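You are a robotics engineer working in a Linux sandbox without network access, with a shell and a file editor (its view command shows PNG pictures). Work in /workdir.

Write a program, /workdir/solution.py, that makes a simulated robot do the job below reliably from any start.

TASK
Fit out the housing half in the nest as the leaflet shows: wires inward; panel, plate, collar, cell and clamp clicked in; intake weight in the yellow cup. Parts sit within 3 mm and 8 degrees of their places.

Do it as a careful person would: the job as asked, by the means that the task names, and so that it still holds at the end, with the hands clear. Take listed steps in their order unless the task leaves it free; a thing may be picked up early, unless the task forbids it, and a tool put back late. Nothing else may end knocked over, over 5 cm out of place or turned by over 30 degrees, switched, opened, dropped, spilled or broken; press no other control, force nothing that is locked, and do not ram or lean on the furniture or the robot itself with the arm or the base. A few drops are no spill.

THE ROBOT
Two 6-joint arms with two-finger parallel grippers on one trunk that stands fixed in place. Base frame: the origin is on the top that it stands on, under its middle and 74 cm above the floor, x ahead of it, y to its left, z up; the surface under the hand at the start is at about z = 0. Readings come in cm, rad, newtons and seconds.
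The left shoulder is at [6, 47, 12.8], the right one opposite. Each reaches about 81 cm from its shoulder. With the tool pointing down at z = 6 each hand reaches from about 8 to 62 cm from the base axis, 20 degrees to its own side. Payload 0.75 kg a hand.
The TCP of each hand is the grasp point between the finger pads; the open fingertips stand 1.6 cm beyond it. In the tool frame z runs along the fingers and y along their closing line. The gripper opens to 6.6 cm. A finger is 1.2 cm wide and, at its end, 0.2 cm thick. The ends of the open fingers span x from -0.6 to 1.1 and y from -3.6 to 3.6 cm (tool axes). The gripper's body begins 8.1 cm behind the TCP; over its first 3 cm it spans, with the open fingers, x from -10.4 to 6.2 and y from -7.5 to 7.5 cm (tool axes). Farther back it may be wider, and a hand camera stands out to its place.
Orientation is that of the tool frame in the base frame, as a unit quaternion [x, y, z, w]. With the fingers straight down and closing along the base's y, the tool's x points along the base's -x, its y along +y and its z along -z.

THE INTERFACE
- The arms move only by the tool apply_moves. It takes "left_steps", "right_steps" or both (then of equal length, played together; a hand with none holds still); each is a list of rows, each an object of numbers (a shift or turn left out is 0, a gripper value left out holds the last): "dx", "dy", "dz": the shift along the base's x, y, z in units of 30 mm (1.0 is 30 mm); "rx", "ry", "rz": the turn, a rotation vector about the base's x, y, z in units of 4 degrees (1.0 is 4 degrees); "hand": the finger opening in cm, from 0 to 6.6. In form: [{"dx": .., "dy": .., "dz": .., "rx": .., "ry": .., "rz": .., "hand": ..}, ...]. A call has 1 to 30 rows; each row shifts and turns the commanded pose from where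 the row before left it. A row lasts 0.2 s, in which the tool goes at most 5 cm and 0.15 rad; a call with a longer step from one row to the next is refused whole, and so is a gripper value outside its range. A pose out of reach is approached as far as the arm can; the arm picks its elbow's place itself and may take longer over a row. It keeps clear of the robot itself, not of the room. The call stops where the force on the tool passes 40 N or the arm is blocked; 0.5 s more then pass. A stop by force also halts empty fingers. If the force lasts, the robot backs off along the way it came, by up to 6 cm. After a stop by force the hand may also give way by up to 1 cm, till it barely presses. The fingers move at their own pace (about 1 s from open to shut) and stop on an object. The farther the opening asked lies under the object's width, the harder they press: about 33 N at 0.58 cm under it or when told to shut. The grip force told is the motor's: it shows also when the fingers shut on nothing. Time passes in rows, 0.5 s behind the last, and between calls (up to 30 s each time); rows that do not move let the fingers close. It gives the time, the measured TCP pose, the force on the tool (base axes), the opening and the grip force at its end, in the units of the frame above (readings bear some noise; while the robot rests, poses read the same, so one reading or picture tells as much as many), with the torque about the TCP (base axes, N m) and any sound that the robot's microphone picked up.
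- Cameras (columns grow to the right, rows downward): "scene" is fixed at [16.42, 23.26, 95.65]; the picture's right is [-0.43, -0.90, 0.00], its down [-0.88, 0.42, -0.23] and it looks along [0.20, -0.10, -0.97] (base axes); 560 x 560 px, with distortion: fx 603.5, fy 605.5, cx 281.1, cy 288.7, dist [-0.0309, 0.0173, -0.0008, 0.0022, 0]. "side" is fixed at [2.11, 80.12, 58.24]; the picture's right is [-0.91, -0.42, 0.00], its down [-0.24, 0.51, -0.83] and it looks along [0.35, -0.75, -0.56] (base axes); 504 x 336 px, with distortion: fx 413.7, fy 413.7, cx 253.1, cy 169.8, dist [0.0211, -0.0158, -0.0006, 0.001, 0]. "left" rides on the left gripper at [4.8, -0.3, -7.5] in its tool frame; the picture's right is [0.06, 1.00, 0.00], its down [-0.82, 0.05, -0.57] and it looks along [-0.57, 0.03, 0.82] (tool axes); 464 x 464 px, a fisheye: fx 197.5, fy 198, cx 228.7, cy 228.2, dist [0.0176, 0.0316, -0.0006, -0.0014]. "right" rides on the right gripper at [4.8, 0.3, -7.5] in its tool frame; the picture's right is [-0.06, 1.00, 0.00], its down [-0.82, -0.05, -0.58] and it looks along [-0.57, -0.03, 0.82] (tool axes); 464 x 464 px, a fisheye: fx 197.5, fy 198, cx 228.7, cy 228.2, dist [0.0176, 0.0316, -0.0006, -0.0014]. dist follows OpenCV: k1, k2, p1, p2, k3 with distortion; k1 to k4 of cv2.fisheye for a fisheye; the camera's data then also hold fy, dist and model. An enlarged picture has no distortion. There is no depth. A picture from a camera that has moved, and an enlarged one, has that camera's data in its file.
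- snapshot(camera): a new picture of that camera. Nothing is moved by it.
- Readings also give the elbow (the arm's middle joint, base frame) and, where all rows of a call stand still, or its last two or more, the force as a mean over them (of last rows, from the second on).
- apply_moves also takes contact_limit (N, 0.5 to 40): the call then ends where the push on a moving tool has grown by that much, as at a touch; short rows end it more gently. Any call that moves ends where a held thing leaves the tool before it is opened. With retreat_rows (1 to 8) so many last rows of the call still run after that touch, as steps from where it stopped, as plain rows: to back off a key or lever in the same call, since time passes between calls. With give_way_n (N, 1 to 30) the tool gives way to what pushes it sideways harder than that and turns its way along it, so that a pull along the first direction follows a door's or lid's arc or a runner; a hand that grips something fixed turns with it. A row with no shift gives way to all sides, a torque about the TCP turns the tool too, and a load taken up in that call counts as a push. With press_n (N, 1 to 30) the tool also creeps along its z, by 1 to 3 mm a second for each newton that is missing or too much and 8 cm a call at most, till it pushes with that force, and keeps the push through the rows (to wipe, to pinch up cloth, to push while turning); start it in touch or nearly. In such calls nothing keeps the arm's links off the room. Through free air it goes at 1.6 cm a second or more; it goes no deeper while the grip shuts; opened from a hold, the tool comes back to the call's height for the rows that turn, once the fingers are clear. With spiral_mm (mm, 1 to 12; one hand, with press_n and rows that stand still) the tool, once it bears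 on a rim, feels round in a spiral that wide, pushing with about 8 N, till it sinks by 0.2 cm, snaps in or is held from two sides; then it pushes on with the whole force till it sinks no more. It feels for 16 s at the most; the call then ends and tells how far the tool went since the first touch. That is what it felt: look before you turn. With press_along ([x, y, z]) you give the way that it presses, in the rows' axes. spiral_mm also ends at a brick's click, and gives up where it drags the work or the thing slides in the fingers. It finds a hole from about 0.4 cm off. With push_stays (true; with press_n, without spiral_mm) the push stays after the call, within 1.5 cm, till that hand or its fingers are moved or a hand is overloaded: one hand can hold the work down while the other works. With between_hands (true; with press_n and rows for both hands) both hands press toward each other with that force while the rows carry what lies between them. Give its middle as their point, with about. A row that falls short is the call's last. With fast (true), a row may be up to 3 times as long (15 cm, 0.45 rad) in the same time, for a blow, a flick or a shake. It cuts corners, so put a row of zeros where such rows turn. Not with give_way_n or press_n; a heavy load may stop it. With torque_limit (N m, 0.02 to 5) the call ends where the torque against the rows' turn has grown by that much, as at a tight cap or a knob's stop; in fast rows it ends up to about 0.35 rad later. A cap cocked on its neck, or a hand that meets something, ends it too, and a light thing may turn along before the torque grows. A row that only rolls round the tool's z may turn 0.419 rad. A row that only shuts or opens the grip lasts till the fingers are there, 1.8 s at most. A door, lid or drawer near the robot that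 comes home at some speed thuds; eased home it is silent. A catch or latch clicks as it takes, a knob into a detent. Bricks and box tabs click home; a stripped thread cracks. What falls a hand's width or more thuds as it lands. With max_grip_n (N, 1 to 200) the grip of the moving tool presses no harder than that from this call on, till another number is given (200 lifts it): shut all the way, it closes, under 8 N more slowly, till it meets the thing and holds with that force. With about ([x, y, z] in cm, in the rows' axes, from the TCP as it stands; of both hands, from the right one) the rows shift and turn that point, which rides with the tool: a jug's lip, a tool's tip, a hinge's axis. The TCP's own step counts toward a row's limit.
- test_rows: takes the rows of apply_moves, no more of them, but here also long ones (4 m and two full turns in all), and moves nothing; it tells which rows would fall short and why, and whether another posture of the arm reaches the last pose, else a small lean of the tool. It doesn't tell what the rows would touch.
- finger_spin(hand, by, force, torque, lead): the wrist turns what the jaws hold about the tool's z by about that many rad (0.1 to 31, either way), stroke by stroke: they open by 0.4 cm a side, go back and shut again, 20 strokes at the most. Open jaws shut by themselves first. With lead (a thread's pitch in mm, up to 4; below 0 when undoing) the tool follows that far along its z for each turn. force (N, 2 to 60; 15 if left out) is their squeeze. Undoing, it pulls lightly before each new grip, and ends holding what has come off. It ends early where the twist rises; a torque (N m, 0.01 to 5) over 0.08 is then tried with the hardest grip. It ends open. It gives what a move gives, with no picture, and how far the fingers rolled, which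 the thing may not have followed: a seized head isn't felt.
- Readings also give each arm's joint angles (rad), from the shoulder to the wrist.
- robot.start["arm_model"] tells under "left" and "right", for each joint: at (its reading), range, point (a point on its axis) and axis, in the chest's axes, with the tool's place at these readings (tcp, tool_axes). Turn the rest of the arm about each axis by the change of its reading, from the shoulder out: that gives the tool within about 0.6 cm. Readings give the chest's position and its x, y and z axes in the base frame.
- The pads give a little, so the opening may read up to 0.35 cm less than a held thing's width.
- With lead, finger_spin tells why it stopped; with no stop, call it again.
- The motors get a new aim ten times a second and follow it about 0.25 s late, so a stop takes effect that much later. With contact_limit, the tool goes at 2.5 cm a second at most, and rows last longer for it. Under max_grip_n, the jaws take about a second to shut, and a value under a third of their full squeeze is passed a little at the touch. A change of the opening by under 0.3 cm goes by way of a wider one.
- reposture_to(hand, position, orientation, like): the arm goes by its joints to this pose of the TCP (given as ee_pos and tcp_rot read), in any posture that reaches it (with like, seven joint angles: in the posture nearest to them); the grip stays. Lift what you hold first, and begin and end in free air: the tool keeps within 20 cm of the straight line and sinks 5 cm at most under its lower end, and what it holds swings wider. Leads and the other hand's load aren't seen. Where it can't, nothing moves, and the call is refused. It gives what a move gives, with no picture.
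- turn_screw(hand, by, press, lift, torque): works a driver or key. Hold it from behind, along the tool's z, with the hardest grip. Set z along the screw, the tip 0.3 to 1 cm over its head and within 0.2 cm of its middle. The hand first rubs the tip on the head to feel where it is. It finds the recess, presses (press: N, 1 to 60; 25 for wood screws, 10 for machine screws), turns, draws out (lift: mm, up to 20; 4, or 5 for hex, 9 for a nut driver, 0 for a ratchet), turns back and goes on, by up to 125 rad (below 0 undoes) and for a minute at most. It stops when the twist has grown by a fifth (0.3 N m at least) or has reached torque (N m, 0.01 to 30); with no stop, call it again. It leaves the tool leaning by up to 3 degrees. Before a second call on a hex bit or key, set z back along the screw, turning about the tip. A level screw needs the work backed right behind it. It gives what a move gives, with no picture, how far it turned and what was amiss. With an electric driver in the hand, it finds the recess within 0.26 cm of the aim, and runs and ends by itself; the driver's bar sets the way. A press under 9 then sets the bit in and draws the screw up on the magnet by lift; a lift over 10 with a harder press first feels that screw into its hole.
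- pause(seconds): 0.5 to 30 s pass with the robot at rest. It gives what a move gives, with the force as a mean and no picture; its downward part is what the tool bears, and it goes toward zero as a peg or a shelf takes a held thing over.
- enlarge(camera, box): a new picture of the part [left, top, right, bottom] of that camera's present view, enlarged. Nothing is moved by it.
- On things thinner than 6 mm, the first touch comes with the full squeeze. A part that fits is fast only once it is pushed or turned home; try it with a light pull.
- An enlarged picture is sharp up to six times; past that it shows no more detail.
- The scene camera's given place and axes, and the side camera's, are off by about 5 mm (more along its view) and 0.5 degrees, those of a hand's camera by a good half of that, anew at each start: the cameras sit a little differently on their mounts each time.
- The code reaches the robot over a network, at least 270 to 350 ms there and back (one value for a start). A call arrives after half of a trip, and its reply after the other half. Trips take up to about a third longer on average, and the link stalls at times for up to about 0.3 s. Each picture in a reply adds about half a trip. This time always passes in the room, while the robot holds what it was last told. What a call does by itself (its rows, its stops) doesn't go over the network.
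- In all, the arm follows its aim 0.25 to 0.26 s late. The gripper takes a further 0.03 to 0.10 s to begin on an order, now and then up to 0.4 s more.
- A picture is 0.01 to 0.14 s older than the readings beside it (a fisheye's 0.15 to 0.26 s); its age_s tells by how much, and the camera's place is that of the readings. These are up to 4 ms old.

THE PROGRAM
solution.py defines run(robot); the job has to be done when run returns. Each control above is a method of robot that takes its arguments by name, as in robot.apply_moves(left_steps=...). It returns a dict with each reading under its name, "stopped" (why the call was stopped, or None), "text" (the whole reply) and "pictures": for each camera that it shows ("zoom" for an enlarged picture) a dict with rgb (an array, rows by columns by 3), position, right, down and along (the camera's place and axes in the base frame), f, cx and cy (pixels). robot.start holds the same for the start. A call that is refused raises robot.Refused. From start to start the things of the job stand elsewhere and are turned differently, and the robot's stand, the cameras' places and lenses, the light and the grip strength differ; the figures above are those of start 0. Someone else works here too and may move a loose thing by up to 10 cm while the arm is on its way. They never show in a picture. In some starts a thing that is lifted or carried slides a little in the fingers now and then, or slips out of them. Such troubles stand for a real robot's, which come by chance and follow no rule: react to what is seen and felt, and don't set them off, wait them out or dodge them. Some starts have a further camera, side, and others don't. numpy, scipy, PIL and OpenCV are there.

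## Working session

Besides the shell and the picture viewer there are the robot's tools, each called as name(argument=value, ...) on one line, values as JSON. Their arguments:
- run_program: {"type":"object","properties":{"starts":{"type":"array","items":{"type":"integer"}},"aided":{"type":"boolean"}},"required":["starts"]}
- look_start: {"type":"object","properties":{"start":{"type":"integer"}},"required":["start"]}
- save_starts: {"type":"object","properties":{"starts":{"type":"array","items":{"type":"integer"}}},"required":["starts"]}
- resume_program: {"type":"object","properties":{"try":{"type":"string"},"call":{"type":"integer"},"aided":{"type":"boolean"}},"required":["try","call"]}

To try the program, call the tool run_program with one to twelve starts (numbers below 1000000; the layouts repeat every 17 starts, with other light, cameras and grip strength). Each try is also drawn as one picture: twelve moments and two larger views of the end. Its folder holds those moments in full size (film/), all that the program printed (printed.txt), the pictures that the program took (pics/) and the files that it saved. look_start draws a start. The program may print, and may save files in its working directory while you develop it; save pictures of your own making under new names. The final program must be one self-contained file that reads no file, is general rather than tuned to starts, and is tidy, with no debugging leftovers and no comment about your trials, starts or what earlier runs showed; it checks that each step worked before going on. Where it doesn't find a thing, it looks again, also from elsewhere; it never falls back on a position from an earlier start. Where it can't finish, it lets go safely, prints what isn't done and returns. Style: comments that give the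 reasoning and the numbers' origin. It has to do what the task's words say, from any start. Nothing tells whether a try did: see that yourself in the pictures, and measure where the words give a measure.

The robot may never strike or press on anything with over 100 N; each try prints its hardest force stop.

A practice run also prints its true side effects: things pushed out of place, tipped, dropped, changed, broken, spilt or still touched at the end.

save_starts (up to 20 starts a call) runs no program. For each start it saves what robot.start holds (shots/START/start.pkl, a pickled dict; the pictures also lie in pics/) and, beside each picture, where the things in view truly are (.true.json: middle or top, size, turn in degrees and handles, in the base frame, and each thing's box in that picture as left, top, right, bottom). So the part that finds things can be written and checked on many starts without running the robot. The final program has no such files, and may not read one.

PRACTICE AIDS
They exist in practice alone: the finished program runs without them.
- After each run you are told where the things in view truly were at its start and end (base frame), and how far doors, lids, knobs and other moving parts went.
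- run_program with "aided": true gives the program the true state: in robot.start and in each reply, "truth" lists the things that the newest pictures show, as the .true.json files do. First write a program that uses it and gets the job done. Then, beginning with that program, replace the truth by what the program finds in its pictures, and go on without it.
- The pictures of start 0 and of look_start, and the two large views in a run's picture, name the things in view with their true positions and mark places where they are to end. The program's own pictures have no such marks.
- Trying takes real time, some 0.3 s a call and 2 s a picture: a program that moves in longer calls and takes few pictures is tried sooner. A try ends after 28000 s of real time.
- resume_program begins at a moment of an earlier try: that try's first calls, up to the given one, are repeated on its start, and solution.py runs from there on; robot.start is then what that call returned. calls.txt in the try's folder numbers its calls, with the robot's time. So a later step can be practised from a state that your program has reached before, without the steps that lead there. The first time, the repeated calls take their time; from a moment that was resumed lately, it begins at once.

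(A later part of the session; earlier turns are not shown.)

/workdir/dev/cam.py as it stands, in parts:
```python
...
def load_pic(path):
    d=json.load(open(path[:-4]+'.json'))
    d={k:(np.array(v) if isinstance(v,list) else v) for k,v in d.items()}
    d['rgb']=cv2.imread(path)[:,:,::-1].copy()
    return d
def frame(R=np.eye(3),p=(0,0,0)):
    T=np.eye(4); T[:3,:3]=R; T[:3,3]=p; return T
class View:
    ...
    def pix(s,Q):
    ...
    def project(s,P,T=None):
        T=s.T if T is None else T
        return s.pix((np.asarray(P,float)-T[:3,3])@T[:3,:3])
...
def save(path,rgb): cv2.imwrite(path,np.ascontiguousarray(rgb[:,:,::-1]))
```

View /workdir/tmp/m.png

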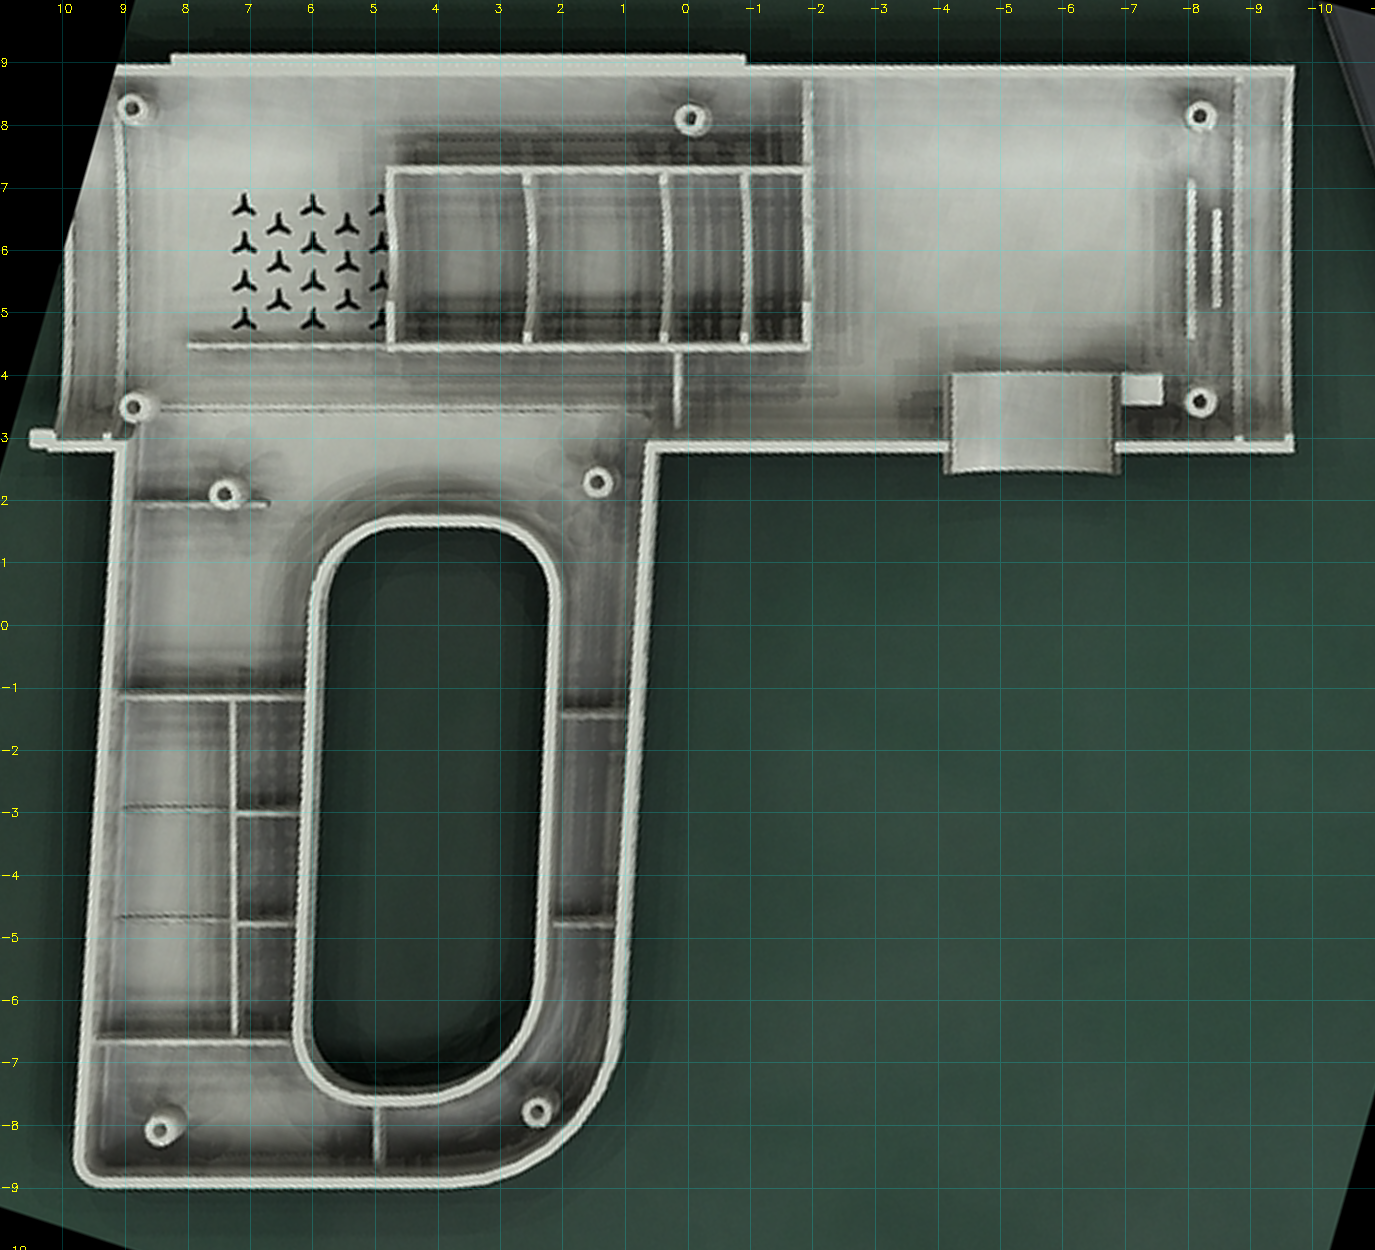

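```bash
cd /workdir; cat > dev/edge.py <<'E'
import numpy as np, cv2
from cam import *
from scipy.ndimage import gaussian_filter1d
def unit(v): 
    v=np.asarray(v,float); return v/(np.linalg.norm(v,axis=-1,keepdims=True)+1e-12)
def inv(T):
    return frame(T[:3,:3].T,-T[:3,:3].T@T[:3,3])
def put(T,P): return np.asarray(P,float)@T[:3,:3].T+T[:3,3]
def twist(v): return frame(Rot.from_rotvec(v[3:]).as_matrix(),v[:3])
def untwist(T): return np.r_[T[:3,3],Rot.from_matrix(T[:3,:3]).as_rotvec()]
TINT=dict(blue=(-1,0,1),brown=(1,-.5,-.5),yellow=(0,1,-1),white=(0,1,0),purple=(0,-1,1),dark=(-.5,-.5,0))
def hull_idx(V,eye):
    q=V-eye; w=unit(q.mean(0)); u=unit(np.cross(w,[.36,.48,.8])); v=np.cross(w,u)
    flat=np.stack([q@u,q@v],-1)/np.maximum(q@w,1e-2)[:,None]
    return cv2.convexHull((flat*1000).astype(np.float32),returnPoints=False)[:,0]
def hidden(P,V,eye,margin=0.0,behind=False):
    """points whose line of sight passes through convex body V"""
    H=V[hull_idx(V,eye)]-eye; n=unit(np.cross(H,np.roll(H,-1,0)))
    n*=np.sign(n@H.mean(0))[:,None]
    ins=(unit(P-eye)@n.T).min(1)>-margin/np.linalg.norm(H.mean(0))
    if behind: ins&=np.linalg.norm(P-eye,axis=1)>np.linalg.norm(V-eye,axis=1).min()
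    return ins
def samples(V,idx,closed,step):
    a=idx if closed else idx[:-1]; b=np.roll(idx,-1) if closed else idx[1:]
    L=np.linalg.norm(V[b]-V[a],axis=1); s=np.r_[0,np.cumsum(L)]
    n=max(int(s[-1]/step),6 if closed else 2); at=(np.arange(n)+.5)*s[-1]/n
    k=np.searchsorted(s,at)-1
    return a[k],b[k],(at-s[k])/L[k]
def profile(view,tint,uv,n,reach,blur=1.0):
    off=np.arange(-reach-3*blur,reach+3*blur+.01,.5)
    img=view.rgb.astype(np.float32)@np.array(TINT[tint],np.float32)
    t=np.stack([-n[:,1],n[:,0]],-1); pr=0
    for s in (-1.2,0,1.2):
        g=(uv[:,None]+off[None,:,None]*n[:,None]+s*t[:,None]).astype(np.float32)
        pr=pr+cv2.remap(img,g[...,0],g[...,1],cv2.INTER_CUBIC,borderMode=cv2.BORDER_REPLICATE)/3
    d=-gaussian_filter1d(pr,blur*2,axis=1,order=1)*2
    peak=(d[:,1:-1]>d[:,:-2])&(d[:,1:-1]>=d[:,2:])&(np.abs(off[1:-1])<=reach)
    sc=np.where(peak,d[:,1:-1]*np.exp(-.5*(off[1:-1]/reach)**2),0)
    k=sc.argmax(1)+1; i=np.arange(len(k))
    a,b,c=d[i,k-1],d[i,k],d[i,k+1]
    sub=np.clip(.5*(a-c)/np.minimum(a-2*b+c,-1e-6),-1,1)
    return off[k]+.5*sub,np.where(sc.max(1)>0,b,0)*blur
def inview(view,uv,m=4):
    H,W=view.rgb.shape[:2]
    ok=(uv[:,0]>m)&(uv[:,0]<W-m)&(uv[:,1]>m)&(uv[:,1]<H-m)
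    if view.model=='fisheye': ok&=np.linalg.norm(uv-view.c,axis=1)<222
    return ok
def box(x0,x1,y0,y1,z0,z1): return np.array([[x,y,z] for x in (x0,x1) for y in (y0,y1) for z in (z0,z1)],float)
def ring(c,r,axis,n=32):
    a=np.arange(n)*2*np.pi/n; P=np.zeros((n,3)); P[:,(axis+1)%3]=r*np.cos(a); P[:,(axis+2)%3]=r*np.sin(a)
    return P+c
E
cat > dev/ba.py <<'E'
"""edge bundle adjustment. model(p) -> list of pieces dict(V,tint,kind,group,...)"""
from edge import *
import scipy.sparse as sp, scipy.sparse.linalg as spl
def gather(view,pieces,step):
    eye=view.T[:3,3]; out=[]
    for k,pc in enumerate(pieces):
        if pc.get('tint') is None: continue
        V=pc['V']
        if ((V-eye)@view.T[:3,2]).mean()<1: continue
        if pc['kind']=='solid': a,b,t=samples(V,hull_idx(V,eye),True,pc.get('step',step))
        else: a,b,t=samples(V,np.arange(len(V)),pc['kind']=='loop',pc.get('step',step))
        P=V[a]*(1-t[:,None])+V[b]*t[:,None]; T=unit(V[b]-V[a])
        O=P-V.mean(0) if pc['kind']=='solid' else np.cross(T,pc.get('up',[0,0,1]))
        ok=((P-eye)@view.T[:3,2])>1
        if pc.get('far'): ok&=np.einsum('ij,ij->i',unit(O),unit(P-eye))>pc.get('farlim',-0.03)
        if 'keep' in pc: ok&=pc['keep'](P)
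        for j,o in enumerate(pieces):
            if j!=k and o['kind']=='solid' and o.get('hides',True):
                same=o.get('group') is not None and o.get('group')==pc.get('group')
                if np.linalg.norm(np.cross(unit(o['V'].mean(0)-eye),P-eye),axis=1).size: ok&=~hidden(P,o['V'],eye,-0.01 if same else 0.1,behind=not same)
        for V2 in getattr(view,'blockers',[]): ok&=~hidden(P,put(view.T,V2),eye,0.15)
        uv=view.project(P); ok&=inview(view,uv)
        d=view.project(P+.01*T)-uv; n=unit(np.stack([d[:,1],-d[:,0]],-1))
        n*=np.sign(np.einsum('ij,ij->i',n,view.project(P+.01*unit(O))-uv))[:,None]
        ok&=np.linalg.norm(d,axis=1)>.0025*view.f[0]/np.linalg.norm(P-eye,axis=1)
        if ok.any(): out.append(dict(k=k,a=a[ok],b=b[ok],t=t[ok],P=P[ok],uv=uv[ok],n=n[ok],tint=pc['tint']))
    return out
def measure(view,G,reach,blur=1.0,minstr=3):
    for tint in {g['tint'] for g in G}:
        gs=[g for g in G if g['tint']==tint]
        d,s=profile(view,tint,np.vstack([g['uv'] for g in gs]),np.vstack([g['n'] for g in gs]),reach,blur)
        i=0
        for g in gs:
            m=len(g['uv']); g['d']=d[i:i+m]; g['s']=s[i:i+m]; i+=m
            g['w']=np.clip((g['s']-minstr)/6,0,1); g['hit']=g['uv']+g['n']*g['d'][:,None]
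def coarse(view,pieces,span=9,step=.75,rolls=(-6,-3,0,3,6)):
    G=gather(view,pieces,0.8)
    if not G: return 0
    k=max(1,view.f[0]*np.radians(step)); best=(-1e9,None)
    imgs={t:cv2.GaussianBlur(view.rgb.astype(np.float32)@np.array(TINT[t],np.float32),(0,0),.6*k) for t in {g['tint'] for g in G}}
    ang=np.arange(-span,span+.01,step)
    Rs=Rot.from_rotvec(np.radians([[a,b,c] for a in ang for b in ang for c in rolls])).as_matrix()
    score=np.zeros(len(Rs))
    for g in G:
        Q=(g['P']-view.T[:3,3])@view.T[:3,:3]
        uv=view.pix(np.einsum('nj,rjk->rnk',Q,Rs)).astype(np.float32); n=(g['n']*k).astype(np.float32)
        a=cv2.remap(imgs[g['tint']],uv[...,0]-n[:,0],uv[...,1]-n[:,1],1,borderMode=cv2.BORDER_REPLICATE); b=cv2.remap(imgs[g['tint']],uv[...,0]+n[:,0],uv[...,1]+n[:,1],1,borderMode=cv2.BORDER_REPLICATE)
        score+=np.clip(a-b,-40,40).sum(1)
    view.T=view.T@frame(Rs[score.argmax()]); return score.max()
def posefit(view,pieces,reaches,sig=(1.5,.06),step=.3):
    T0=view.T.copy()
    for reach in reaches:
        G=gather(view,pieces,step)
        if not G: return None
        measure(view,G,reach,max(1,reach/6))
        P,n,hit,w=[np.concatenate([g[k] for g in G]) for k in ('P','n','hit','w')]
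        for it in range(4):
            res=lambda T:np.einsum('ij,ij->i',view.project(P,T)-hit,n)
            r=res(view.T); J=np.stack([(res(view.T@twist(np.eye(6)[i]*1e-4))-r)/1e-4 for i in range(6)],1)
            c=max(.6,reach/3); W=w/(1+(r/c)**2)**2/c**2
            L=np.diag([1/sig[0]**2]*3+[1/sig[1]**2]*3)
            view.T=view.T@twist(-np.linalg.solve(J.T@(J*W[:,None])+L,J.T@(W*r)+L@untwist(inv(T0)@view.T)))
    good=(w>.3)&(np.abs(r)<1.5)
    return len(r),good.mean(),np.sqrt(np.mean(r[good]**2)) if good.any() else 9
def bundle(views,model,p,free,reach,priors=(),iters=3,step=.25,sigT=(3,.1),fixpose=False,sigp=0.3):
    """priors: list of (func(p)->value, target, sigma)"""
    data=[]
    for v in views:
        pcs=model(p,v); G=gather(v,pcs,step)
        if G: measure(v,G,reach*getattr(v,'k',1),getattr(v,'blur',1))
        data.append(G)
    p0=dict(p)
    for it in range(iters):
        nF=len(free); N=nF+6*len(views); H=np.zeros((N,N)); g_=np.zeros(N); tot=[]
        cache={}
        for vi,(v,G) in enumerate(zip(views,data)):
            if not G: continue
            key=getattr(v,'key',None)
            if key not in cache: cache[key]=[model(p,v)]+[model({**p,f:p[f]+1e-4},v) for f in free]
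            ms=cache[key]
            n,hit,w=[np.concatenate([g[k] for g in G]) for k in ('n','hit','w')]
            off=np.cumsum([0]+[len(pc['V']) for pc in ms[0]])
            a=np.concatenate([g['a']+off[g['k']] for g in G]); b=np.concatenate([g['b']+off[g['k']] for g in G]); t=np.concatenate([g['t'] for g in G])[:,None]
            def pts(m):
                V=np.vstack([pc['V'] for pc in m]); return V[a]*(1-t)+V[b]*t
            P=pts(ms[0]); res=lambda P,T:np.einsum('ij,ij->i',v.project(P,T)-hit,n)
            r=res(P,v.T); JP=np.stack([(res(P+np.eye(3)[i]*1e-4,v.T)-r)/1e-4 for i in range(3)],1)
            J=np.column_stack([np.einsum('ij,ij->i',JP,(pts(m)-P)/1e-4) for m in ms[1:]]+[(res(P,v.T@twist(np.eye(6)[i]*1e-4))-r)/1e-4 for i in range(6)])
            c=max(.5,reach/4)*getattr(v,'k',1); W=w/(1+(r/c)**2)**2/c**2*.2
            ix=np.r_[np.arange(nF),nF+6*vi+np.arange(6)]
            H[np.ix_(ix,ix)]+=J.T@(J*W[:,None]); g_[ix]+=J.T@(W*r); tot.append(r[w>.3]); v.rms=np.median(np.abs(r[w>.3]))*1.48 if (w>.3).any() else 9
        for vi,v in enumerate(views):
            s=getattr(v,'sig',sigT); s=(1e-5,1e-7) if fixpose else s
            L=np.array([1/s[0]**2]*3+[1/s[1]**2]*3); ix=nF+6*vi+np.arange(6)
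            H[ix,ix]+=L; g_[ix]+=L*untwist(inv(v.told)@v.T)
        for i,f in enumerate(free): H[i,i]+=1/sigp**2; g_[i]+=(p[f]-p0[f])/sigp**2
        for fn,tg,s in priors:
            r=fn(p)-tg; J=np.array([(fn({**p,f:p[f]+1e-4})-fn(p))/1e-4 for f in free]); H[:nF,:nF]+=np.outer(J,J)/s**2; g_[:nF]+=J*r/s**2
        dx=-np.linalg.solve(H,g_)
        for i,f in enumerate(free): p[f]+=dx[i]
        for vi,v in enumerate(views): v.T=v.T@twist(dx[nF+6*vi:nF+6*vi+6])
    tot=np.concatenate(tot)
    return np.median(np.abs(tot))*1.48,dict(zip(free,np.sqrt(np.diag(np.linalg.inv(H))[:nF])))
def overlay(view,pieces,S=2,step=.1):
    im=cv2.resize(view.rgb,None,fx=S,fy=S,interpolation=cv2.INTER_CUBIC)
    for g in gather(view,pieces,step):
        for u in (g['uv']+.5)*S-.5: cv2.circle(im,(int(round(u[0]*16)),int(round(u[1]*16))),10,(255,0,255) if g['tint']!='purple' else (0,255,0),-1,cv2.LINE_AA,4)
    return im
E
cat > dev/m_nest.py <<'E'
from ba import *
P0=dict(bx0=19.5,bx1=39.7,by0=-6.2,by1=22.6,bz=1.0,h=2.4,ch=0.7,cw=0.4,ph=1.5,
 Ax0=38.7,Ax1=39.7,Ay0=14.3,Ay1=17.3,Bx0=38.7,Bx1=39.7,By0=2.3,By1=5.3,Cx0=34.3,Cx1=36.7,Cy0=20.5,Cy1=21.5,Dx0=34.3,Dx1=36.7,Dy0=-.6,Dy1=.4,
 Ex0=31.3,Ex1=32.3,Ey0=6.8,Ey1=9.2,Fx0=19.5,Fx1=20.5,Fy0=14.4,Fy1=18.4,Gx0=29.6,Gx1=30.9,Gy0=16.8,Gy1=19.2,Hx0=20.9,Hx1=21.9,Hy0=13.1,Hy1=19.1,
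 ux0=27.8,ux1=31.1,uy0=-5.3,uy1=-1.9,uh=2.2,ut=.3,
 sx0=20.4,sx1=38.8,sx2=53.7,sy0=-5.3,sy1=21.6,sr=.38,sz=1.1,
 px=46.7,pz=3.0,pr=1.2,py0=8.1,py1=14.1,py2=11.0,
 cx=41.7,cz=2.5,cr=.72,cy0=11.3,cy1=16.3,cc=.1,
 ky=4.2,kz=3.0,kr=1.25,kR=1.37,kx0=43.45,kx1=45.15,kx2=44.9,
 wx=40.7,wy=-3.95,wz=1.7,wr=.7,
 ax=46.7,az=3.0,aa=2.8,ab=1.7,ay0=19.2,ay1=19.8,an=2.6,
 lx=46.7,lz=3.0,la=2.8,lb=1.7,ly0=.25,ly1=.75,ln=2.6)
def locator(p,n,axis,side):
    lo=np.array([p[n+'x0'],p[n+'y0'],p['bz']]); hi=np.array([p[n+'x1'],p[n+'y1'],p['h']-p['ch']])
    a=box(lo[0],hi[0],lo[1],hi[1],lo[2],hi[2])
    if side>0: hi[axis]-=p['cw']
    else: lo[axis]+=p['cw']
    return np.vstack([a,box(lo[0],hi[0],lo[1],hi[1],p['h'],p['h'])[::2]])
def oval(x,z,a,b,n,y,N=48):
    t=np.arange(N)*2*np.pi/N+1e-3; c,s=np.cos(t),np.sin(t)
    r=(np.abs(c)**n+np.abs(s)**n)**(-1/n)
    return np.column_stack([x+a*r*c,np.full(N,y),z+b*r*s])
def ball(c,r):
    i=np.arange(200)+.5; z=1-2*i/200; a=i*2.39996; q=np.sqrt(1-z*z)
    return np.column_stack([q*np.cos(a),q*np.sin(a),z])*r+c
def nest(p,v=None,parts=True):
    S=lambda V,t,**k:dict(V=V,tint=t,kind='solid',**k)
    out=[S(locator(p,n,a,s),'blue',group='b') for n,a,s in (('A',0,-1),('B',0,-1),('C',1,-1),('D',1,1),('E',0,1),('F',0,1))]
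    out+=[S(box(p[n+'x0'],p[n+'x1'],p[n+'y0'],p[n+'y1'],p['bz'],p['ph']),'blue',group='b') for n in 'GH']
    out+=[S(box(p['ux0'],p['ux0']+p['ut'],p['uy0'],p['uy1'],p['bz'],p['uh']),'yellow',group='u'),S(box(p['ux1']-p['ut'],p['ux1'],p['uy0'],p['uy1'],p['bz'],p['uh']),'yellow',group='u'),
          S(box(p['ux0'],p['ux1'],p['uy0'],p['uy0']+p['ut'],p['bz'],p['uh']),'yellow',group='u'),S(box(p['ux0']+.05,p['ux1']-.05,p['uy0']+.05,p['uy1']+.1,p['bz'],p['bz']+.3),None,group='u')]
    out.append(dict(V=np.array([[p['bx0'],p['by0'],p['bz']],[p['bx1'],p['by0'],p['bz']],[p['bx1'],p['by1'],p['bz']],[p['bx0'],p['by1'],p['bz']]]),tint='brown',kind='loop',far=True,step=.6))
    for x in ('sx0','sx1','sx2'):
        for y in ('sy0','sy1'): out.append(S(np.vstack([ring([p[x],p[y],p['sz']],p['sr'],2,16),ring([p[x],p[y],p['bz']],p['sr'],2,16)]),'white',hides=False))
    if not parts: return out
    out.append(S(np.vstack([ring([p['px'],y,p['pz']],p['pr'],1) for y in (p['py0'],p['py1'])]),'white',keep=lambda P:(P[:,1]<p['py2'])&(P[:,1]>p['py0']+.2)))
    out.append(S(np.vstack([ring([p['cx'],y,p['cz']],r,1) for y,r in ((p['cy0'],p['cr']-p['cc']),(p['cy0']+p['cc'],p['cr']),(p['cy1']-p['cc'],p['cr']),(p['cy1'],p['cr']-p['cc']))]),'purple'))
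    out.append(S(np.vstack([ring([x,p['ky'],p['kz']],p['kr'],0) for x in (p['kx0'],p['kx2'])]),'white',group='k'))
    out.append(S(np.vstack([ring([x,p['ky'],p['kz']],p['kR'],0) for x in (p['kx2'],p['kx1'])]),'white',group='k'))
    out.append(S(ball([p['wx'],p['wy'],p['wz']],p['wr']),'white',keep=lambda P:P[:,1]<p['wy']+.3))
    for n in 'al': out.append(S(np.vstack([oval(p[n+'x'],p[n+'z'],p[n+'a'],p[n+'b'],p[n+'n'],p[n+y]) for y in ('y0','y1')]),'white',keep=lambda P:P[:,2]>2.0))
    return out
MOUNT={'left':([4.8,-.3,-7.5],[.06,1,0],[-.82,.05,-.57],[-.57,.03,.82]),'right':([4.8,.3,-7.5],[-.06,1,0],[-.82,-.05,-.58],[-.57,-.03,.82])}
def mount(hand):
    c,*ax=MOUNT[hand]; U,_,V=np.linalg.svd(np.column_stack(ax)); return frame(U@V,c)
def finger_blockers(hand,gap):
    return [put(inv(mount(hand)),[[x,s*(gap/2+y),z] for z,xs,ys in ((1.7,(-.7,.7),(-.1,.4)),(-3,(-1.5,2.2),(-.1,4)),(-6.5,(-2,2.5),(-.1,5))) for x in xs for y in ys]) for s in (-1,1)]
E
cat > dev/fit_nest.py <<'E'
import sys,glob,pickle; sys.path.insert(0,'dev')
from m_nest import *
p=dict(P0); views=[]
for run in ['005_start0','005_start16','005_start9','004_start4','002_start4']:
    last=None
    for f in sorted(glob.glob(f'runs/{run}/pics/*.png')):
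        v=View(load_pic(f)); v.name=f; cam=f.split('_')[-1][:-4]
        if cam=='side': continue
        if cam!='zoom':
            v.cam=cam; last=v
            if cam!='scene': v.blockers=finger_blockers(cam,6.6)
            if cam=='scene': coarse(v,nest(p),1.5,.15,(-.5,0,.5)); v.sig=(.5,.008)
            else: coarse(v,nest(p))
            r=posefit(v,nest(p),(8,6,4,3,2),sig=(.5,.01) if cam=='scene' else (1.5,.06))
        else:
            v.cam=last.cam; v.T=v.told@inv(last.told)@last.T; v.k=1.5
            if v.cam!='scene': v.blockers=last.blockers
            else: v.sig=(.5,.008)
            if not last.ok: continue
            r=posefit(v,nest(p),(12,8,5,3),sig=(.2,.01))
        v.ok=r is not None and r[0]>120 and r[1]>.35
        print(f,r and np.round(r,2),np.round(untwist(inv(v.told)@v.T)*[1,1,1,57.3,57.3,57.3],1),v.ok)
        if v.ok and '/000_' not in f: views.append(v)
pickle.dump(views,open('tmp/views.pkl','wb'))
E
time python3 dev/fit_nest.py | cut -c6-
```

```text
005_start0/pics/000_left.png [5.51e+02 9.00e-01 4.20e-01] [ 0.4 -0.3  0.2  0.8  1.8  0.5] True
005_start0/pics/000_right.png [4.92e+02 8.60e-01 4.60e-01] [ 0.1 -0.5 -0.4  0.2  1.   0.9] True
005_start0/pics/000_scene.png [6.28e+02 5.40e-01 5.30e-01] [0.2 0.  0.1 0.5 0.  0.2] True
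005_start0/pics/004_scene.png [6.29e+02 8.40e-01 4.50e-01] [ 0.3  0.1  0.1  0.6 -0.   0.2] True
005_start0/pics/005_zoom.png [6.27e+02 7.90e-01 5.30e-01] [0.1 0.  0.1 0.6 0.1 0.1] True
005_start0/pics/006_zoom.png [210.     0.87   0.58] [ 0.3  0.   0.2  0.6 -0.   0.2] True
005_start0/pics/007_zoom.png [186.     0.69   0.56] [ 0.2  0.   0.2  0.6 -0.   0.1] True
005_start0/pics/008_zoom.png [208.     0.56   0.64] [ 0.3 -0.   0.   0.6  0.  -0.1] True
005_start0/pics/009_zoom.png [274.     0.58   0.55] [ 0.3  0.   0.1  0.6 -0.   0.1] True
005_start0/pics/010_zoom.png [70.    0.71  0.78] [0.3 0.1 0.  0.5 0.1 1.5] False
005_start0/pics/011_zoom.png [4.   1.   0.04] [ 0.3  0.1  0.1  0.6 -0.   0.2] False
005_start0/pics/015_left.png [294.     0.98   0.43] [ 0.4  0.   0.1  1.7  0.9 -0.5] True
005_start0/pics/016_zoom.png [35.    0.8   0.56] [ 0.4  0.   0.1  1.9  0.8 -0.6] False
005_start0/pics/019_left.png [508.     0.91   0.54] [ 0.1 -0.3 -0.4 -0.3 -0.5 -1.4] True
005_start0/pics/020_zoom.png [149.     0.89   0.62] [-0.1 -0.2 -0.2 -0.1 -0.5 -0.9] True
005_start0/pics/023_left.png [215.     0.93   0.61] [-1.  -0.7 -0.6 -3.6  3.7  1.8] True
005_start0/pics/024_zoom.png [22.    0.95  0.42] [-1.  -0.8 -0.5 -3.5  3.8  1.8] False
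005_start0/pics/026_left.png [224.     0.89   0.53] [-1.2 -0.   0.4 -0.4  1.7  0.2] True
005_start0/pics/028_zoom.png [25.    0.68  0.31] [-1.2  0.   0.4 -0.6  1.9  0.2] False
005_start0/pics/030_left.png [227.     0.88   0.51] [-1.2 -0.1  0.4 -0.6  1.7  0.2] True
005_start0/pics/031_zoom.png [299.     0.8    0.62] [-1.  -0.3  0.3 -1.   1.3  0.1] True
005_start0/pics/034_left.png [462.     0.86   0.57] [ 0.7 -0.   0.5  0.7  2.2  1. ] True
005_start0/pics/035_zoom.png [380.     0.73   0.58] [0.6 0.  0.5 1.  2.3 0.9] True
005_start0/pics/037_left.png [396.     0.87   0.58] [0.3 0.2 0.3 1.9 2.3 0.6] True
005_start0/pics/038_zoom.png [192.     0.73   0.58] [0.2 0.2 0.3 2.2 2.5 0.5] True
005_start0/pics/041_left.png [380.     0.87   0.58] [ 0.4 -0.6 -0.6  1.  -0.2 -1. ] True
005_start0/pics/042_zoom.png [195.    0.7   0.7] [ 0.1 -0.7 -0.3  0.7  0.2 -1. ] True
005_start0/pics/046_right.png [432.     0.91   0.59] [ 0.2 -0.1 -0.4 -0.4  0.6  1.2] True
005_start0/pics/047_zoom.png [386.     0.78   0.63] [ 0.1 -0.  -0.4 -0.3  0.7  1.3] True
005_start0/pics/049_right.png [475.     0.77   0.67] [ 0.3 -0.1 -0.3 -0.4  0.5  1.1] True
005_start0/pics/050_zoom.png [272.     0.54   0.66] [ 0.2  0.1 -0.4  0.   0.5  1.2] True
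005_start0/pics/052_right.png [469.     0.77   0.66] [ 0.3 -0.1 -0.3 -0.4  0.6  1. ] True
005_start0/pics/054_zoom.png [257.     0.54   0.67] [ 0.2  0.  -0.4 -0.   0.6  1.2] True
005_start16/pics/000_left.png [5.22e+02 9.30e-01 4.70e-01] [ 0.7  0.2 -0.1  2.5  1.1 -3.4] True
005_start16/pics/000_right.png [5.44e+02 8.50e-01 5.10e-01] [ 0.3 -0.6  0.1  0.7  4.4  1.5] True
005_start16/pics/000_scene.png [6.27e+02 7.50e-01 5.30e-01] [ 0.  -0.5  0.2 -0.1  0.  -0.1] True
005_start16/pics/004_scene.png [6.24e+02 8.50e-01 4.60e-01] [ 0.3 -0.3  0.1 -0.  -0.1 -0.1] True
005_start16/pics/005_zoom.png [6.17e+02 7.70e-01 5.30e-01] [ 0.4 -0.3  0.2  0.  -0.2 -0.1] True
005_start16/pics/006_zoom.png [193.     0.81   0.75] [ 0.3 -0.3  0.2 -0.  -0.1 -0.2] True
005_start16/pics/007_zoom.png [201.     0.77   0.65] [ 0.3 -0.2  0.3  0.1 -0.2 -0.2] True
005_start16/pics/008_zoom.png [200.     0.55   0.61] [ 0.2 -0.2  0.1  0.  -0.1 -0.3] True
005_start16/pics/009_zoom.png [254.     0.61   0.66] [ 0.2 -0.2  0.   0.1 -0.1 -0.2] True
005_start16/pics/010_zoom.png [12.    1.    0.41] [ 0.3 -0.3  0.1  0.  -0.  -0.1] False
005_start16/pics/011_zoom.png None [ 0.3 -0.3  0.1 -0.  -0.1 -0.1] False
005_start16/pics/015_left.png [324.     0.95   0.38] [ 0.2 -0.3 -0.5  1.1  1.1 -4.4] True
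005_start16/pics/016_zoom.png [3.   1.   0.07] [ 0.3 -0.3 -0.5  1.2  1.2 -4.3] False
005_start16/pics/019_left.png [491.     0.94   0.54] [-0.2 -0.1 -0.3 -2.   0.9 -4.4] True
005_start16/pics/020_zoom.png [131.     0.89   0.6 ] [-0.4 -0.  -0.1 -1.8  1.1 -4.3] True
005_start16/pics/023_left.png [149.     0.92   0.57] [-1.  -0.5 -1.2 -2.9  5.4 -1.2] True
005_start16/pics/024_zoom.png None [-1.  -0.5 -1.2 -2.9  5.4 -1.2] False
005_start16/pics/026_left.png [218.     0.9    0.49] [-1.1 -0.1 -0.  -1.6  3.9 -1.4] True
005_start16/pics/028_zoom.png None [-1.1 -0.1 -0.  -1.6  3.9 -1.4] False
005_start16/pics/030_left.png [216.     0.89   0.49] [-1.1 -0.1 -0.  -1.6  3.9 -1.4] True
005_start16/pics/031_zoom.png [319.     0.88   0.62] [-1.1  0.1 -0.1 -1.1  3.7 -1.3] True
005_start16/pics/034_left.png [445.     0.91   0.57] [ 0.7  0.8  0.1  3.   3.2 -2.7] True
005_start16/pics/035_zoom.png [354.     0.83   0.7 ] [ 0.6  0.8  0.1  3.1  3.4 -2.8] True
005_start16/pics/037_left.png [411.     0.84   0.5 ] [ 0.5  0.7  0.   3.3  2.7 -3.6] True
005_start16/pics/038_zoom.png [200.     0.69   0.56] [ 0.3  0.6  0.1  3.4  2.7 -3.7] True
005_start16/pics/041_left.png [390.     0.85   0.54] [ 0.1 -0.3 -0.8 -0.1  0.2 -4.8] True
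005_start16/pics/042_zoom.png [209.     0.67   0.66] [-0.  -0.5 -0.8 -0.7  0.4 -4.7] True
005_start16/pics/046_right.png [491.     0.86   0.56] [ 0.8  0.4  1.1 -3.2  2.3  1.7] True
005_start16/pics/047_zoom.png [372.     0.76   0.57] [ 0.6  0.4  1.  -3.1  2.6  1.9] True
005_start16/pics/049_right.png [455.     0.84   0.7 ] [ 0.3  0.8  0.6 -4.8  2.2  0.8] True
005_start16/pics/050_zoom.png [262.     0.85   0.59] [ 0.1  0.8  0.6 -4.2  2.5  0.5] True
005_start16/pics/053_right.png [440.     0.82   0.71] [ 0.4  0.6  0.6 -4.3  2.4  1.3] True
005_start16/pics/054_zoom.png [232.     0.85   0.56] [ 0.3  0.5  0.6 -3.4  2.5  0.8] True
005_start9/pics/000_left.png [5.38e+02 9.10e-01 5.30e-01] [ 0.1 -1.4 -0.4 -2.8 -0.3 -1.7] True
005_start9/pics/000_right.png [361.     0.94   0.45] [-0.1  0.2  0.1  2.1  0.4 -0.8] True
005_start9/pics/000_scene.png [6.41e+02 8.50e-01 5.00e-01] [ 0.2  0.2  0.9  0.1 -0.2 -0.3] True
005_start9/pics/004_scene.png [6.41e+02 8.50e-01 5.10e-01] [ 0.1  0.3  1.   0.1 -0.2 -0.3] True
005_start9/pics/005_zoom.png [6.41e+02 8.20e-01 6.20e-01] [ 0.2  0.3  0.9  0.1 -0.3 -0.3] True
005_start9/pics/006_zoom.png [199.     0.71   0.7 ] [ 0.3  0.3  0.8  0.1 -0.3 -0.1] True
005_start9/pics/007_zoom.png [133.     0.53   0.79] [ 0.1  0.3  1.2  0.1 -0.2 -0.3] True
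005_start9/pics/008_zoom.png [292.     0.62   0.62] [ 0.1  0.2  0.5  0.  -0.2 -0.3] True
005_start9/pics/009_zoom.png [245.     0.55   0.58] [ 0.2  0.2  1.2  0.1 -0.2 -0.3] True
005_start9/pics/010_zoom.png [78.    0.95  0.66] [ 0.2  0.3  0.9  0.1 -0.3 -0. ] False
005_start9/pics/011_zoom.png [71.    0.59  0.79] [ 0.1  0.2  0.9  0.1 -0.2 -0.4] False
005_start9/pics/015_left.png [304.     0.97   0.46] [ 0.2 -0.9 -0.2 -2.6 -0.1 -1.6] True
005_start9/pics/016_zoom.png [39.    0.74  0.65] [ 0.1 -0.9 -0.2 -2.3 -0.1 -1.9] False
005_start9/pics/019_left.png [509.     0.88   0.56] [-0.4 -0.4 -0.4 -0.3  2.4  0.4] True
005_start9/pics/020_zoom.png [132.     0.86   0.61] [-0.5 -0.4 -0.2 -0.2  2.5  0.8] True
005_start9/pics/023_left.png [216.     0.9    0.61] [ 0.7 -1.1 -0.9 -2.5 -1.8 -2.5] True
005_start9/pics/024_zoom.png [44.    0.8   0.64] [ 0.7 -1.1 -1.1 -2.6 -1.4 -2.6] False
005_start9/pics/027_left.png [212.     0.89   0.5 ] [-0.7  0.3  0.5  3.   1.5 -0.6] True
005_start9/pics/028_zoom.png [25.    0.8   0.56] [-0.6  0.4  0.5  2.9  1.7 -0.6] False
005_start9/pics/030_left.png [217.     0.88   0.52] [-0.8  0.5  0.6  3.3  1.7 -0.6] True
005_start9/pics/031_zoom.png [296.     0.7    0.69] [-0.6  0.4  0.7  3.4  1.5 -0.5] True
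005_start9/pics/034_left.png [511.     0.83   0.56] [ 0.2 -0.7 -0.4 -0.7 -1.1 -1.9] True
005_start9/pics/035_zoom.png [438.     0.73   0.56] [ 0.2 -0.6 -0.4 -0.4 -1.1 -1.9] True
005_start9/pics/037_left.png [388.     0.84   0.54] [-0.1 -0.5 -0.4 -1.2 -0.3 -1.6] True
005_start9/pics/038_zoom.png [182.     0.73   0.41] [-0.1 -0.6 -0.4 -1.3 -0.5 -1.8] True
005_start9/pics/041_left.png [365.     0.84   0.61] [-0.4 -0.7 -0.4 -2.6  1.4 -0.1] True
005_start9/pics/042_zoom.png [219.     0.62   0.67] [-0.4 -0.9 -0.3 -3.1  1.1 -0.1] True
005_start9/pics/046_right.png [446.     0.96   0.59] [-0.7  0.2  0.2  2.   2.2  1. ] True
005_start9/pics/047_zoom.png [378.     0.76   0.54] [-0.7  0.2  0.2  2.1  2.1  0.9] True
005_start9/pics/049_right.png [468.     0.76   0.58] [-0.9 -0.5 -0.   1.   3.4  1.1] True
005_start9/pics/050_zoom.png [266.     0.76   0.55] [-1.1 -0.5 -0.4  1.4  3.3  0.8] True
005_start9/pics/053_right.png [469.     0.82   0.7 ] [-0.7  0.  -0.1  1.8  2.8  0.6] True
005_start9/pics/054_zoom.png [265.     0.57   0.53] [-0.8  0.1 -0.   2.5  2.9  0.7] True
004_start4/pics/000_left.png [5.45e+02 8.70e-01 4.50e-01] [ 0.5 -0.5  0.3 -2.4 -1.8  2.8] True
004_start4/pics/000_right.png [459.     0.89   0.48] [ 0.3 -0.3  0.2 -0.1 -0.9  1.4] True
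004_start4/pics/000_scene.png [6.29e+02 8.20e-01 4.60e-01] [ 0.2  0.3  0.5  0.  -0.7  0. ] True
004_start4/pics/098_left.png [291.     0.96   0.48] [ 0.  -0.3  0.5  0.9 -0.5  4.8] True
004_start4/pics/099_zoom.png [1. 1. 0.] [ 0.  -0.3  0.5  0.9 -0.5  4.8] False
004_start4/pics/101_left.png [327.     0.88   0.56] [ 0.1  0.1 -0.1 -0.3 -0.4  4.8] True
004_start4/pics/102_zoom.png [55.    0.91  0.52] [-0.2 -0.1  0.1 -0.5 -0.2  4.3] False
004_start4/pics/103_zoom.png [192.     0.71   0.59] [-0.  -0.   0.1 -0.5 -0.5  4.2] True
004_start4/pics/106_left.png [377.     0.73   0.61] [ 0.1 -0.2 -0.1 -1.5 -2.6  2.9] True
004_start4/pics/107_zoom.png [71.    0.87  0.48] [-0.  -0.1 -0.3 -1.4 -3.2  2.7] False
004_start4/pics/108_zoom.png [72.    0.74  0.67] [-0.  -0.   0.  -0.8 -3.   2.3] False
004_start4/pics/109_zoom.png [102.     0.48   0.34] [ 0.1 -0.3 -0.  -1.7 -2.7  2.8] False
004_start4/pics/111_zoom.png [118.     0.56   0.59] [ 0.1 -0.3 -0.1 -1.8 -2.8  2.8] False
004_start4/pics/113_left.png [488.     0.71   0.5 ] [-0.2 -0.3 -0.1  0.9 -0.5  4. ] True
004_start4/pics/114_zoom.png None [-0.2 -0.3 -0.1  0.9 -0.5  4. ] False
004_start4/pics/116_zoom.png None [-0.2 -0.3 -0.1  0.9 -0.5  4. ] False
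004_start4/pics/117_zoom.png [168.     0.68   0.53] [-0.1 -0.2  0.1  1.  -0.8  3.8] True
004_start4/pics/118_zoom.png None [-0.2 -0.3 -0.1  0.9 -0.5  4. ] False
004_start4/pics/120_left.png [184.     0.76   0.44] [ 0.7  0.3  0.3 -0.8 -2.7  3.1] True
004_start4/pics/121_zoom.png None [ 0.7  0.3  0.3 -0.8 -2.7  3.1] False
004_start4/pics/123_zoom.png None [ 0.7  0.3  0.3 -0.8 -2.7  3.1] False
004_start4/pics/124_zoom.png [16.    1.    0.58] [ 0.6  0.2  0.3 -0.7 -2.9  3. ] False
004_start4/pics/125_zoom.png None [ 0.7  0.3  0.3 -0.8 -2.7  3.1] False
002_start4/pics/000_left.png [5.45e+02 8.70e-01 4.50e-01] [ 0.5 -0.5  0.3 -2.4 -1.8  2.8] True
002_start4/pics/000_right.png [459.     0.89   0.48] [ 0.3 -0.3  0.2 -0.1 -0.9  1.4] True
002_start4/pics/000_scene.png [6.29e+02 8.20e-01 4.60e-01] [ 0.2  0.3  0.5  0.  -0.7  0. ] True
002_start4/pics/004_scene.png [6.29e+02 8.40e-01 4.70e-01] [ 0.2  0.3  0.5  0.1 -0.7  0. ] True
002_start4/pics/005_zoom.png [5.08e+02 6.20e-01 4.70e-01] [ 0.1  0.4  0.5  0.1 -0.6 -0. ] True
002_start4/pics/006_zoom.png [124.     0.59   0.44] [ 0.2  0.2  0.6  0.  -0.7 -0.1] True
002_start4/pics/007_zoom.png [137.     0.37   0.6 ] [ 0.3  0.3  0.5  0.  -0.6 -0.2] True
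002_start4/pics/008_zoom.png [279.     0.83   0.6 ] [ 0.1  0.3  0.6  0.1 -0.6 -0. ] True
002_start4/pics/009_zoom.png None [ 0.2  0.3  0.5  0.1 -0.7  0. ] False
002_start4/pics/012_left.png [284.     0.84   0.35] [-0.4  0.5  0.1 -0.9 -2.1  3.3] True
002_start4/pics/014_left.png [28.    1.    0.38] [ 0.2  0.8 -0.8 -1.   0.3  1.7] False
002_start4/pics/018_left.png [75.    0.96  0.44] [-1.5  0.2  0.2 -1.1 -0.6  4.7] False
real	3m55.053s
user	3m50.957s
sys	0m1.132s
```

```bash
cd /workdir; cat > dev/fit_nest2.py <<'E'
import sys,glob,pickle; sys.path.insert(0,'dev')
from m_nest import *
p=dict(P0); views=[v for v in pickle.load(open('tmp/views.pkl','rb')) if v.model!='radial']
for v in views:
    if v.model=='fisheye': v.k=.8
pri=[(lambda p:p['px'],46.7,.04),(lambda p:p['pz'],3.0,.04),(lambda p:p['cx'],41.7,.04),(lambda p:(p['cy0']+p['cy1'])/2,13.8,.04),(lambda p:p['cz'],2.5,.04),
 (lambda p:p['ky'],4.2,.04),(lambda p:(p['kx0']+p['kx1'])/2,44.3,.04),(lambda p:p['kz'],3.,.04),(lambda p:p['wx'],40.7,.04),(lambda p:p['wz'],1.7,.04),(lambda p:p['bz'],1.0,.005),
 (lambda p:p['ax'],46.7,.04),(lambda p:p['lx'],46.7,.04),(lambda p:(p['ly0']+p['ly1'])/2,.5,.04)]
free=[k for k in p if k not in ('py2','py1')]
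for reach in (5,4,3,3,2):
    rms,sd=bundle(views,nest,p,free,reach,pri,iters=3)
    print(reach,round(rms,3))
print(', '.join(f'{k}={p[k]:.3f}' for k in p))
print({k:round(s,3) for k,s in sd.items() if s>.02})
pickle.dump((p,views),open('tmp/views2.pkl','wb'))
sel=[v for v in views if any(s in v.name for s in ('start16/pics/008','start16/pics/009','start16/pics/007','start16/pics/042','start16/pics/050','start16/pics/035'))]
ims=[cv2.resize(overlay(v,nest(p)),(640,640),interpolation=cv2.INTER_AREA) for v in sel]
save('tmp/m.png',np.vstack([np.hstack(ims[:3]),np.hstack(ims[3:])]))
E
time python3 dev/fit_nest2.py
```

```text
5 0.467
4 0.369
3 0.331
3 0.323
2 0.301
bx0=19.384, bx1=39.742, by0=-6.762, by1=22.173, bz=0.999, h=2.461, ch=0.528, cw=0.304, ph=1.522, Ax0=38.698, Ax1=39.705, Ay0=14.010, Ay1=16.990, Bx0=38.688, Bx1=39.700, By0=2.011, By1=4.987, Cx0=34.325, Cx1=36.663, Cy0=20.100, Cy1=21.157, Dx0=34.321, Dx1=36.670, Dy0=-1.156, Dy1=-0.121, Ex0=31.321, Ex1=32.311, Ey0=6.424, Ey1=8.756, Fx0=19.420, Fx1=20.443, Fy0=14.010, Fy1=18.005, Gx0=29.544, Gx1=30.887, Gy0=16.438, Gy1=18.753, Hx0=20.853, Hx1=21.787, Hy0=12.624, Hy1=18.773, ux0=27.889, ux1=31.137, uy0=-5.764, uy1=-2.404, uh=1.838, ut=0.368, sx0=20.302, sx1=38.810, sx2=53.728, sy0=-5.806, sy1=21.198, sr=0.359, sz=1.280, px=46.697, pz=3.008, pr=1.266, py0=8.108, py1=14.100, py2=11.000, cx=41.706, cz=2.486, cr=0.715, cy0=11.275, cy1=16.313, cc=0.114, ky=4.201, kz=3.004, kr=1.226, kR=1.358, kx0=43.408, kx1=45.120, kx2=44.873, wx=40.691, wy=-4.125, wz=1.745, wr=0.749, ax=46.741, az=2.971, aa=2.820, ab=1.708, ay0=19.168, ay1=19.743, an=2.504, lx=46.705, lz=3.010, la=2.816, lb=1.708, ly0=0.278, ly1=0.744, ln=2.481
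{'bx0': np.float64(0.032), 'by0': np.float64(0.027), 'by1': np.float64(0.028), 'ch': np.float64(0.024), 'Ay0': np.float64(0.024), 'Ay1': np.float64(0.025), 'By0': np.float64(0.023), 'By1': np.float64(0.023), 'Cx0': np.float64(0.021), 'Cy0': np.float64(0.026), 'Cy1': np.float64(0.027), 'Dx0': np.float64(0.02), 'Dy0': np.float64(0.024), 'Dy1': np.float64(0.024), 'Ex0': np.float64(0.021), 'Ex1': np.float64(0.021), 'Ey0': np.float64(0.023), 'Ey1': np.float64(0.024), 'Fx0': np.float64(0.031), 'Fx1': np.float64(0.03), 'Fy0': np.float64(0.027), 'Fy1': np.float64(0.03), 'Gx0': np.float64(0.023), 'Gx1': np.float64(0.022), 'Gy0': np.float64(0.026), 'Gy1': np.float64(0.027), 'Hx0': np.float64(0.03), 'Hx1': np.float64(0.029), 'Hy0': np.float64(0.026), 'Hy1': np.float64(0.029), 'ux0': np.float64(0.024), 'ux1': np.float64(0.022), 'uy0': np.float64(0.027), 'uy1': np.float64(0.029), 'uh': np.float64(0.026), 'ut': np.float64(0.067), 'sx0': np.float64(0.031), 'sx2': np.float64(0.024), 'sy0': np.float64(0.027), 'sy1': np.float64(0.027), 'sz': np.float64(0.02), 'py0': np.float64(0.3), 'cy0': np.float64(0.023), 'cy1': np.float64(0.025), 'ky': np.float64(0.022), 'kx2': np.float64(0.02), 'wy': np.float64(0.028), 'ab': np.float64(0.021), 'ay0': np.float64(0.026), 'ay1': np.float64(0.026), 'an': np.float64(0.053), 'lz': np.float64(0.022), 'lb': np.float64(0.024), 'ly0': np.float64(0.023), 'ly1': np.float64(0.023), 'ln': np.float64(0.059)}
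real	3m12.247s
user	3m25.930s
sys	0m0.520s
```

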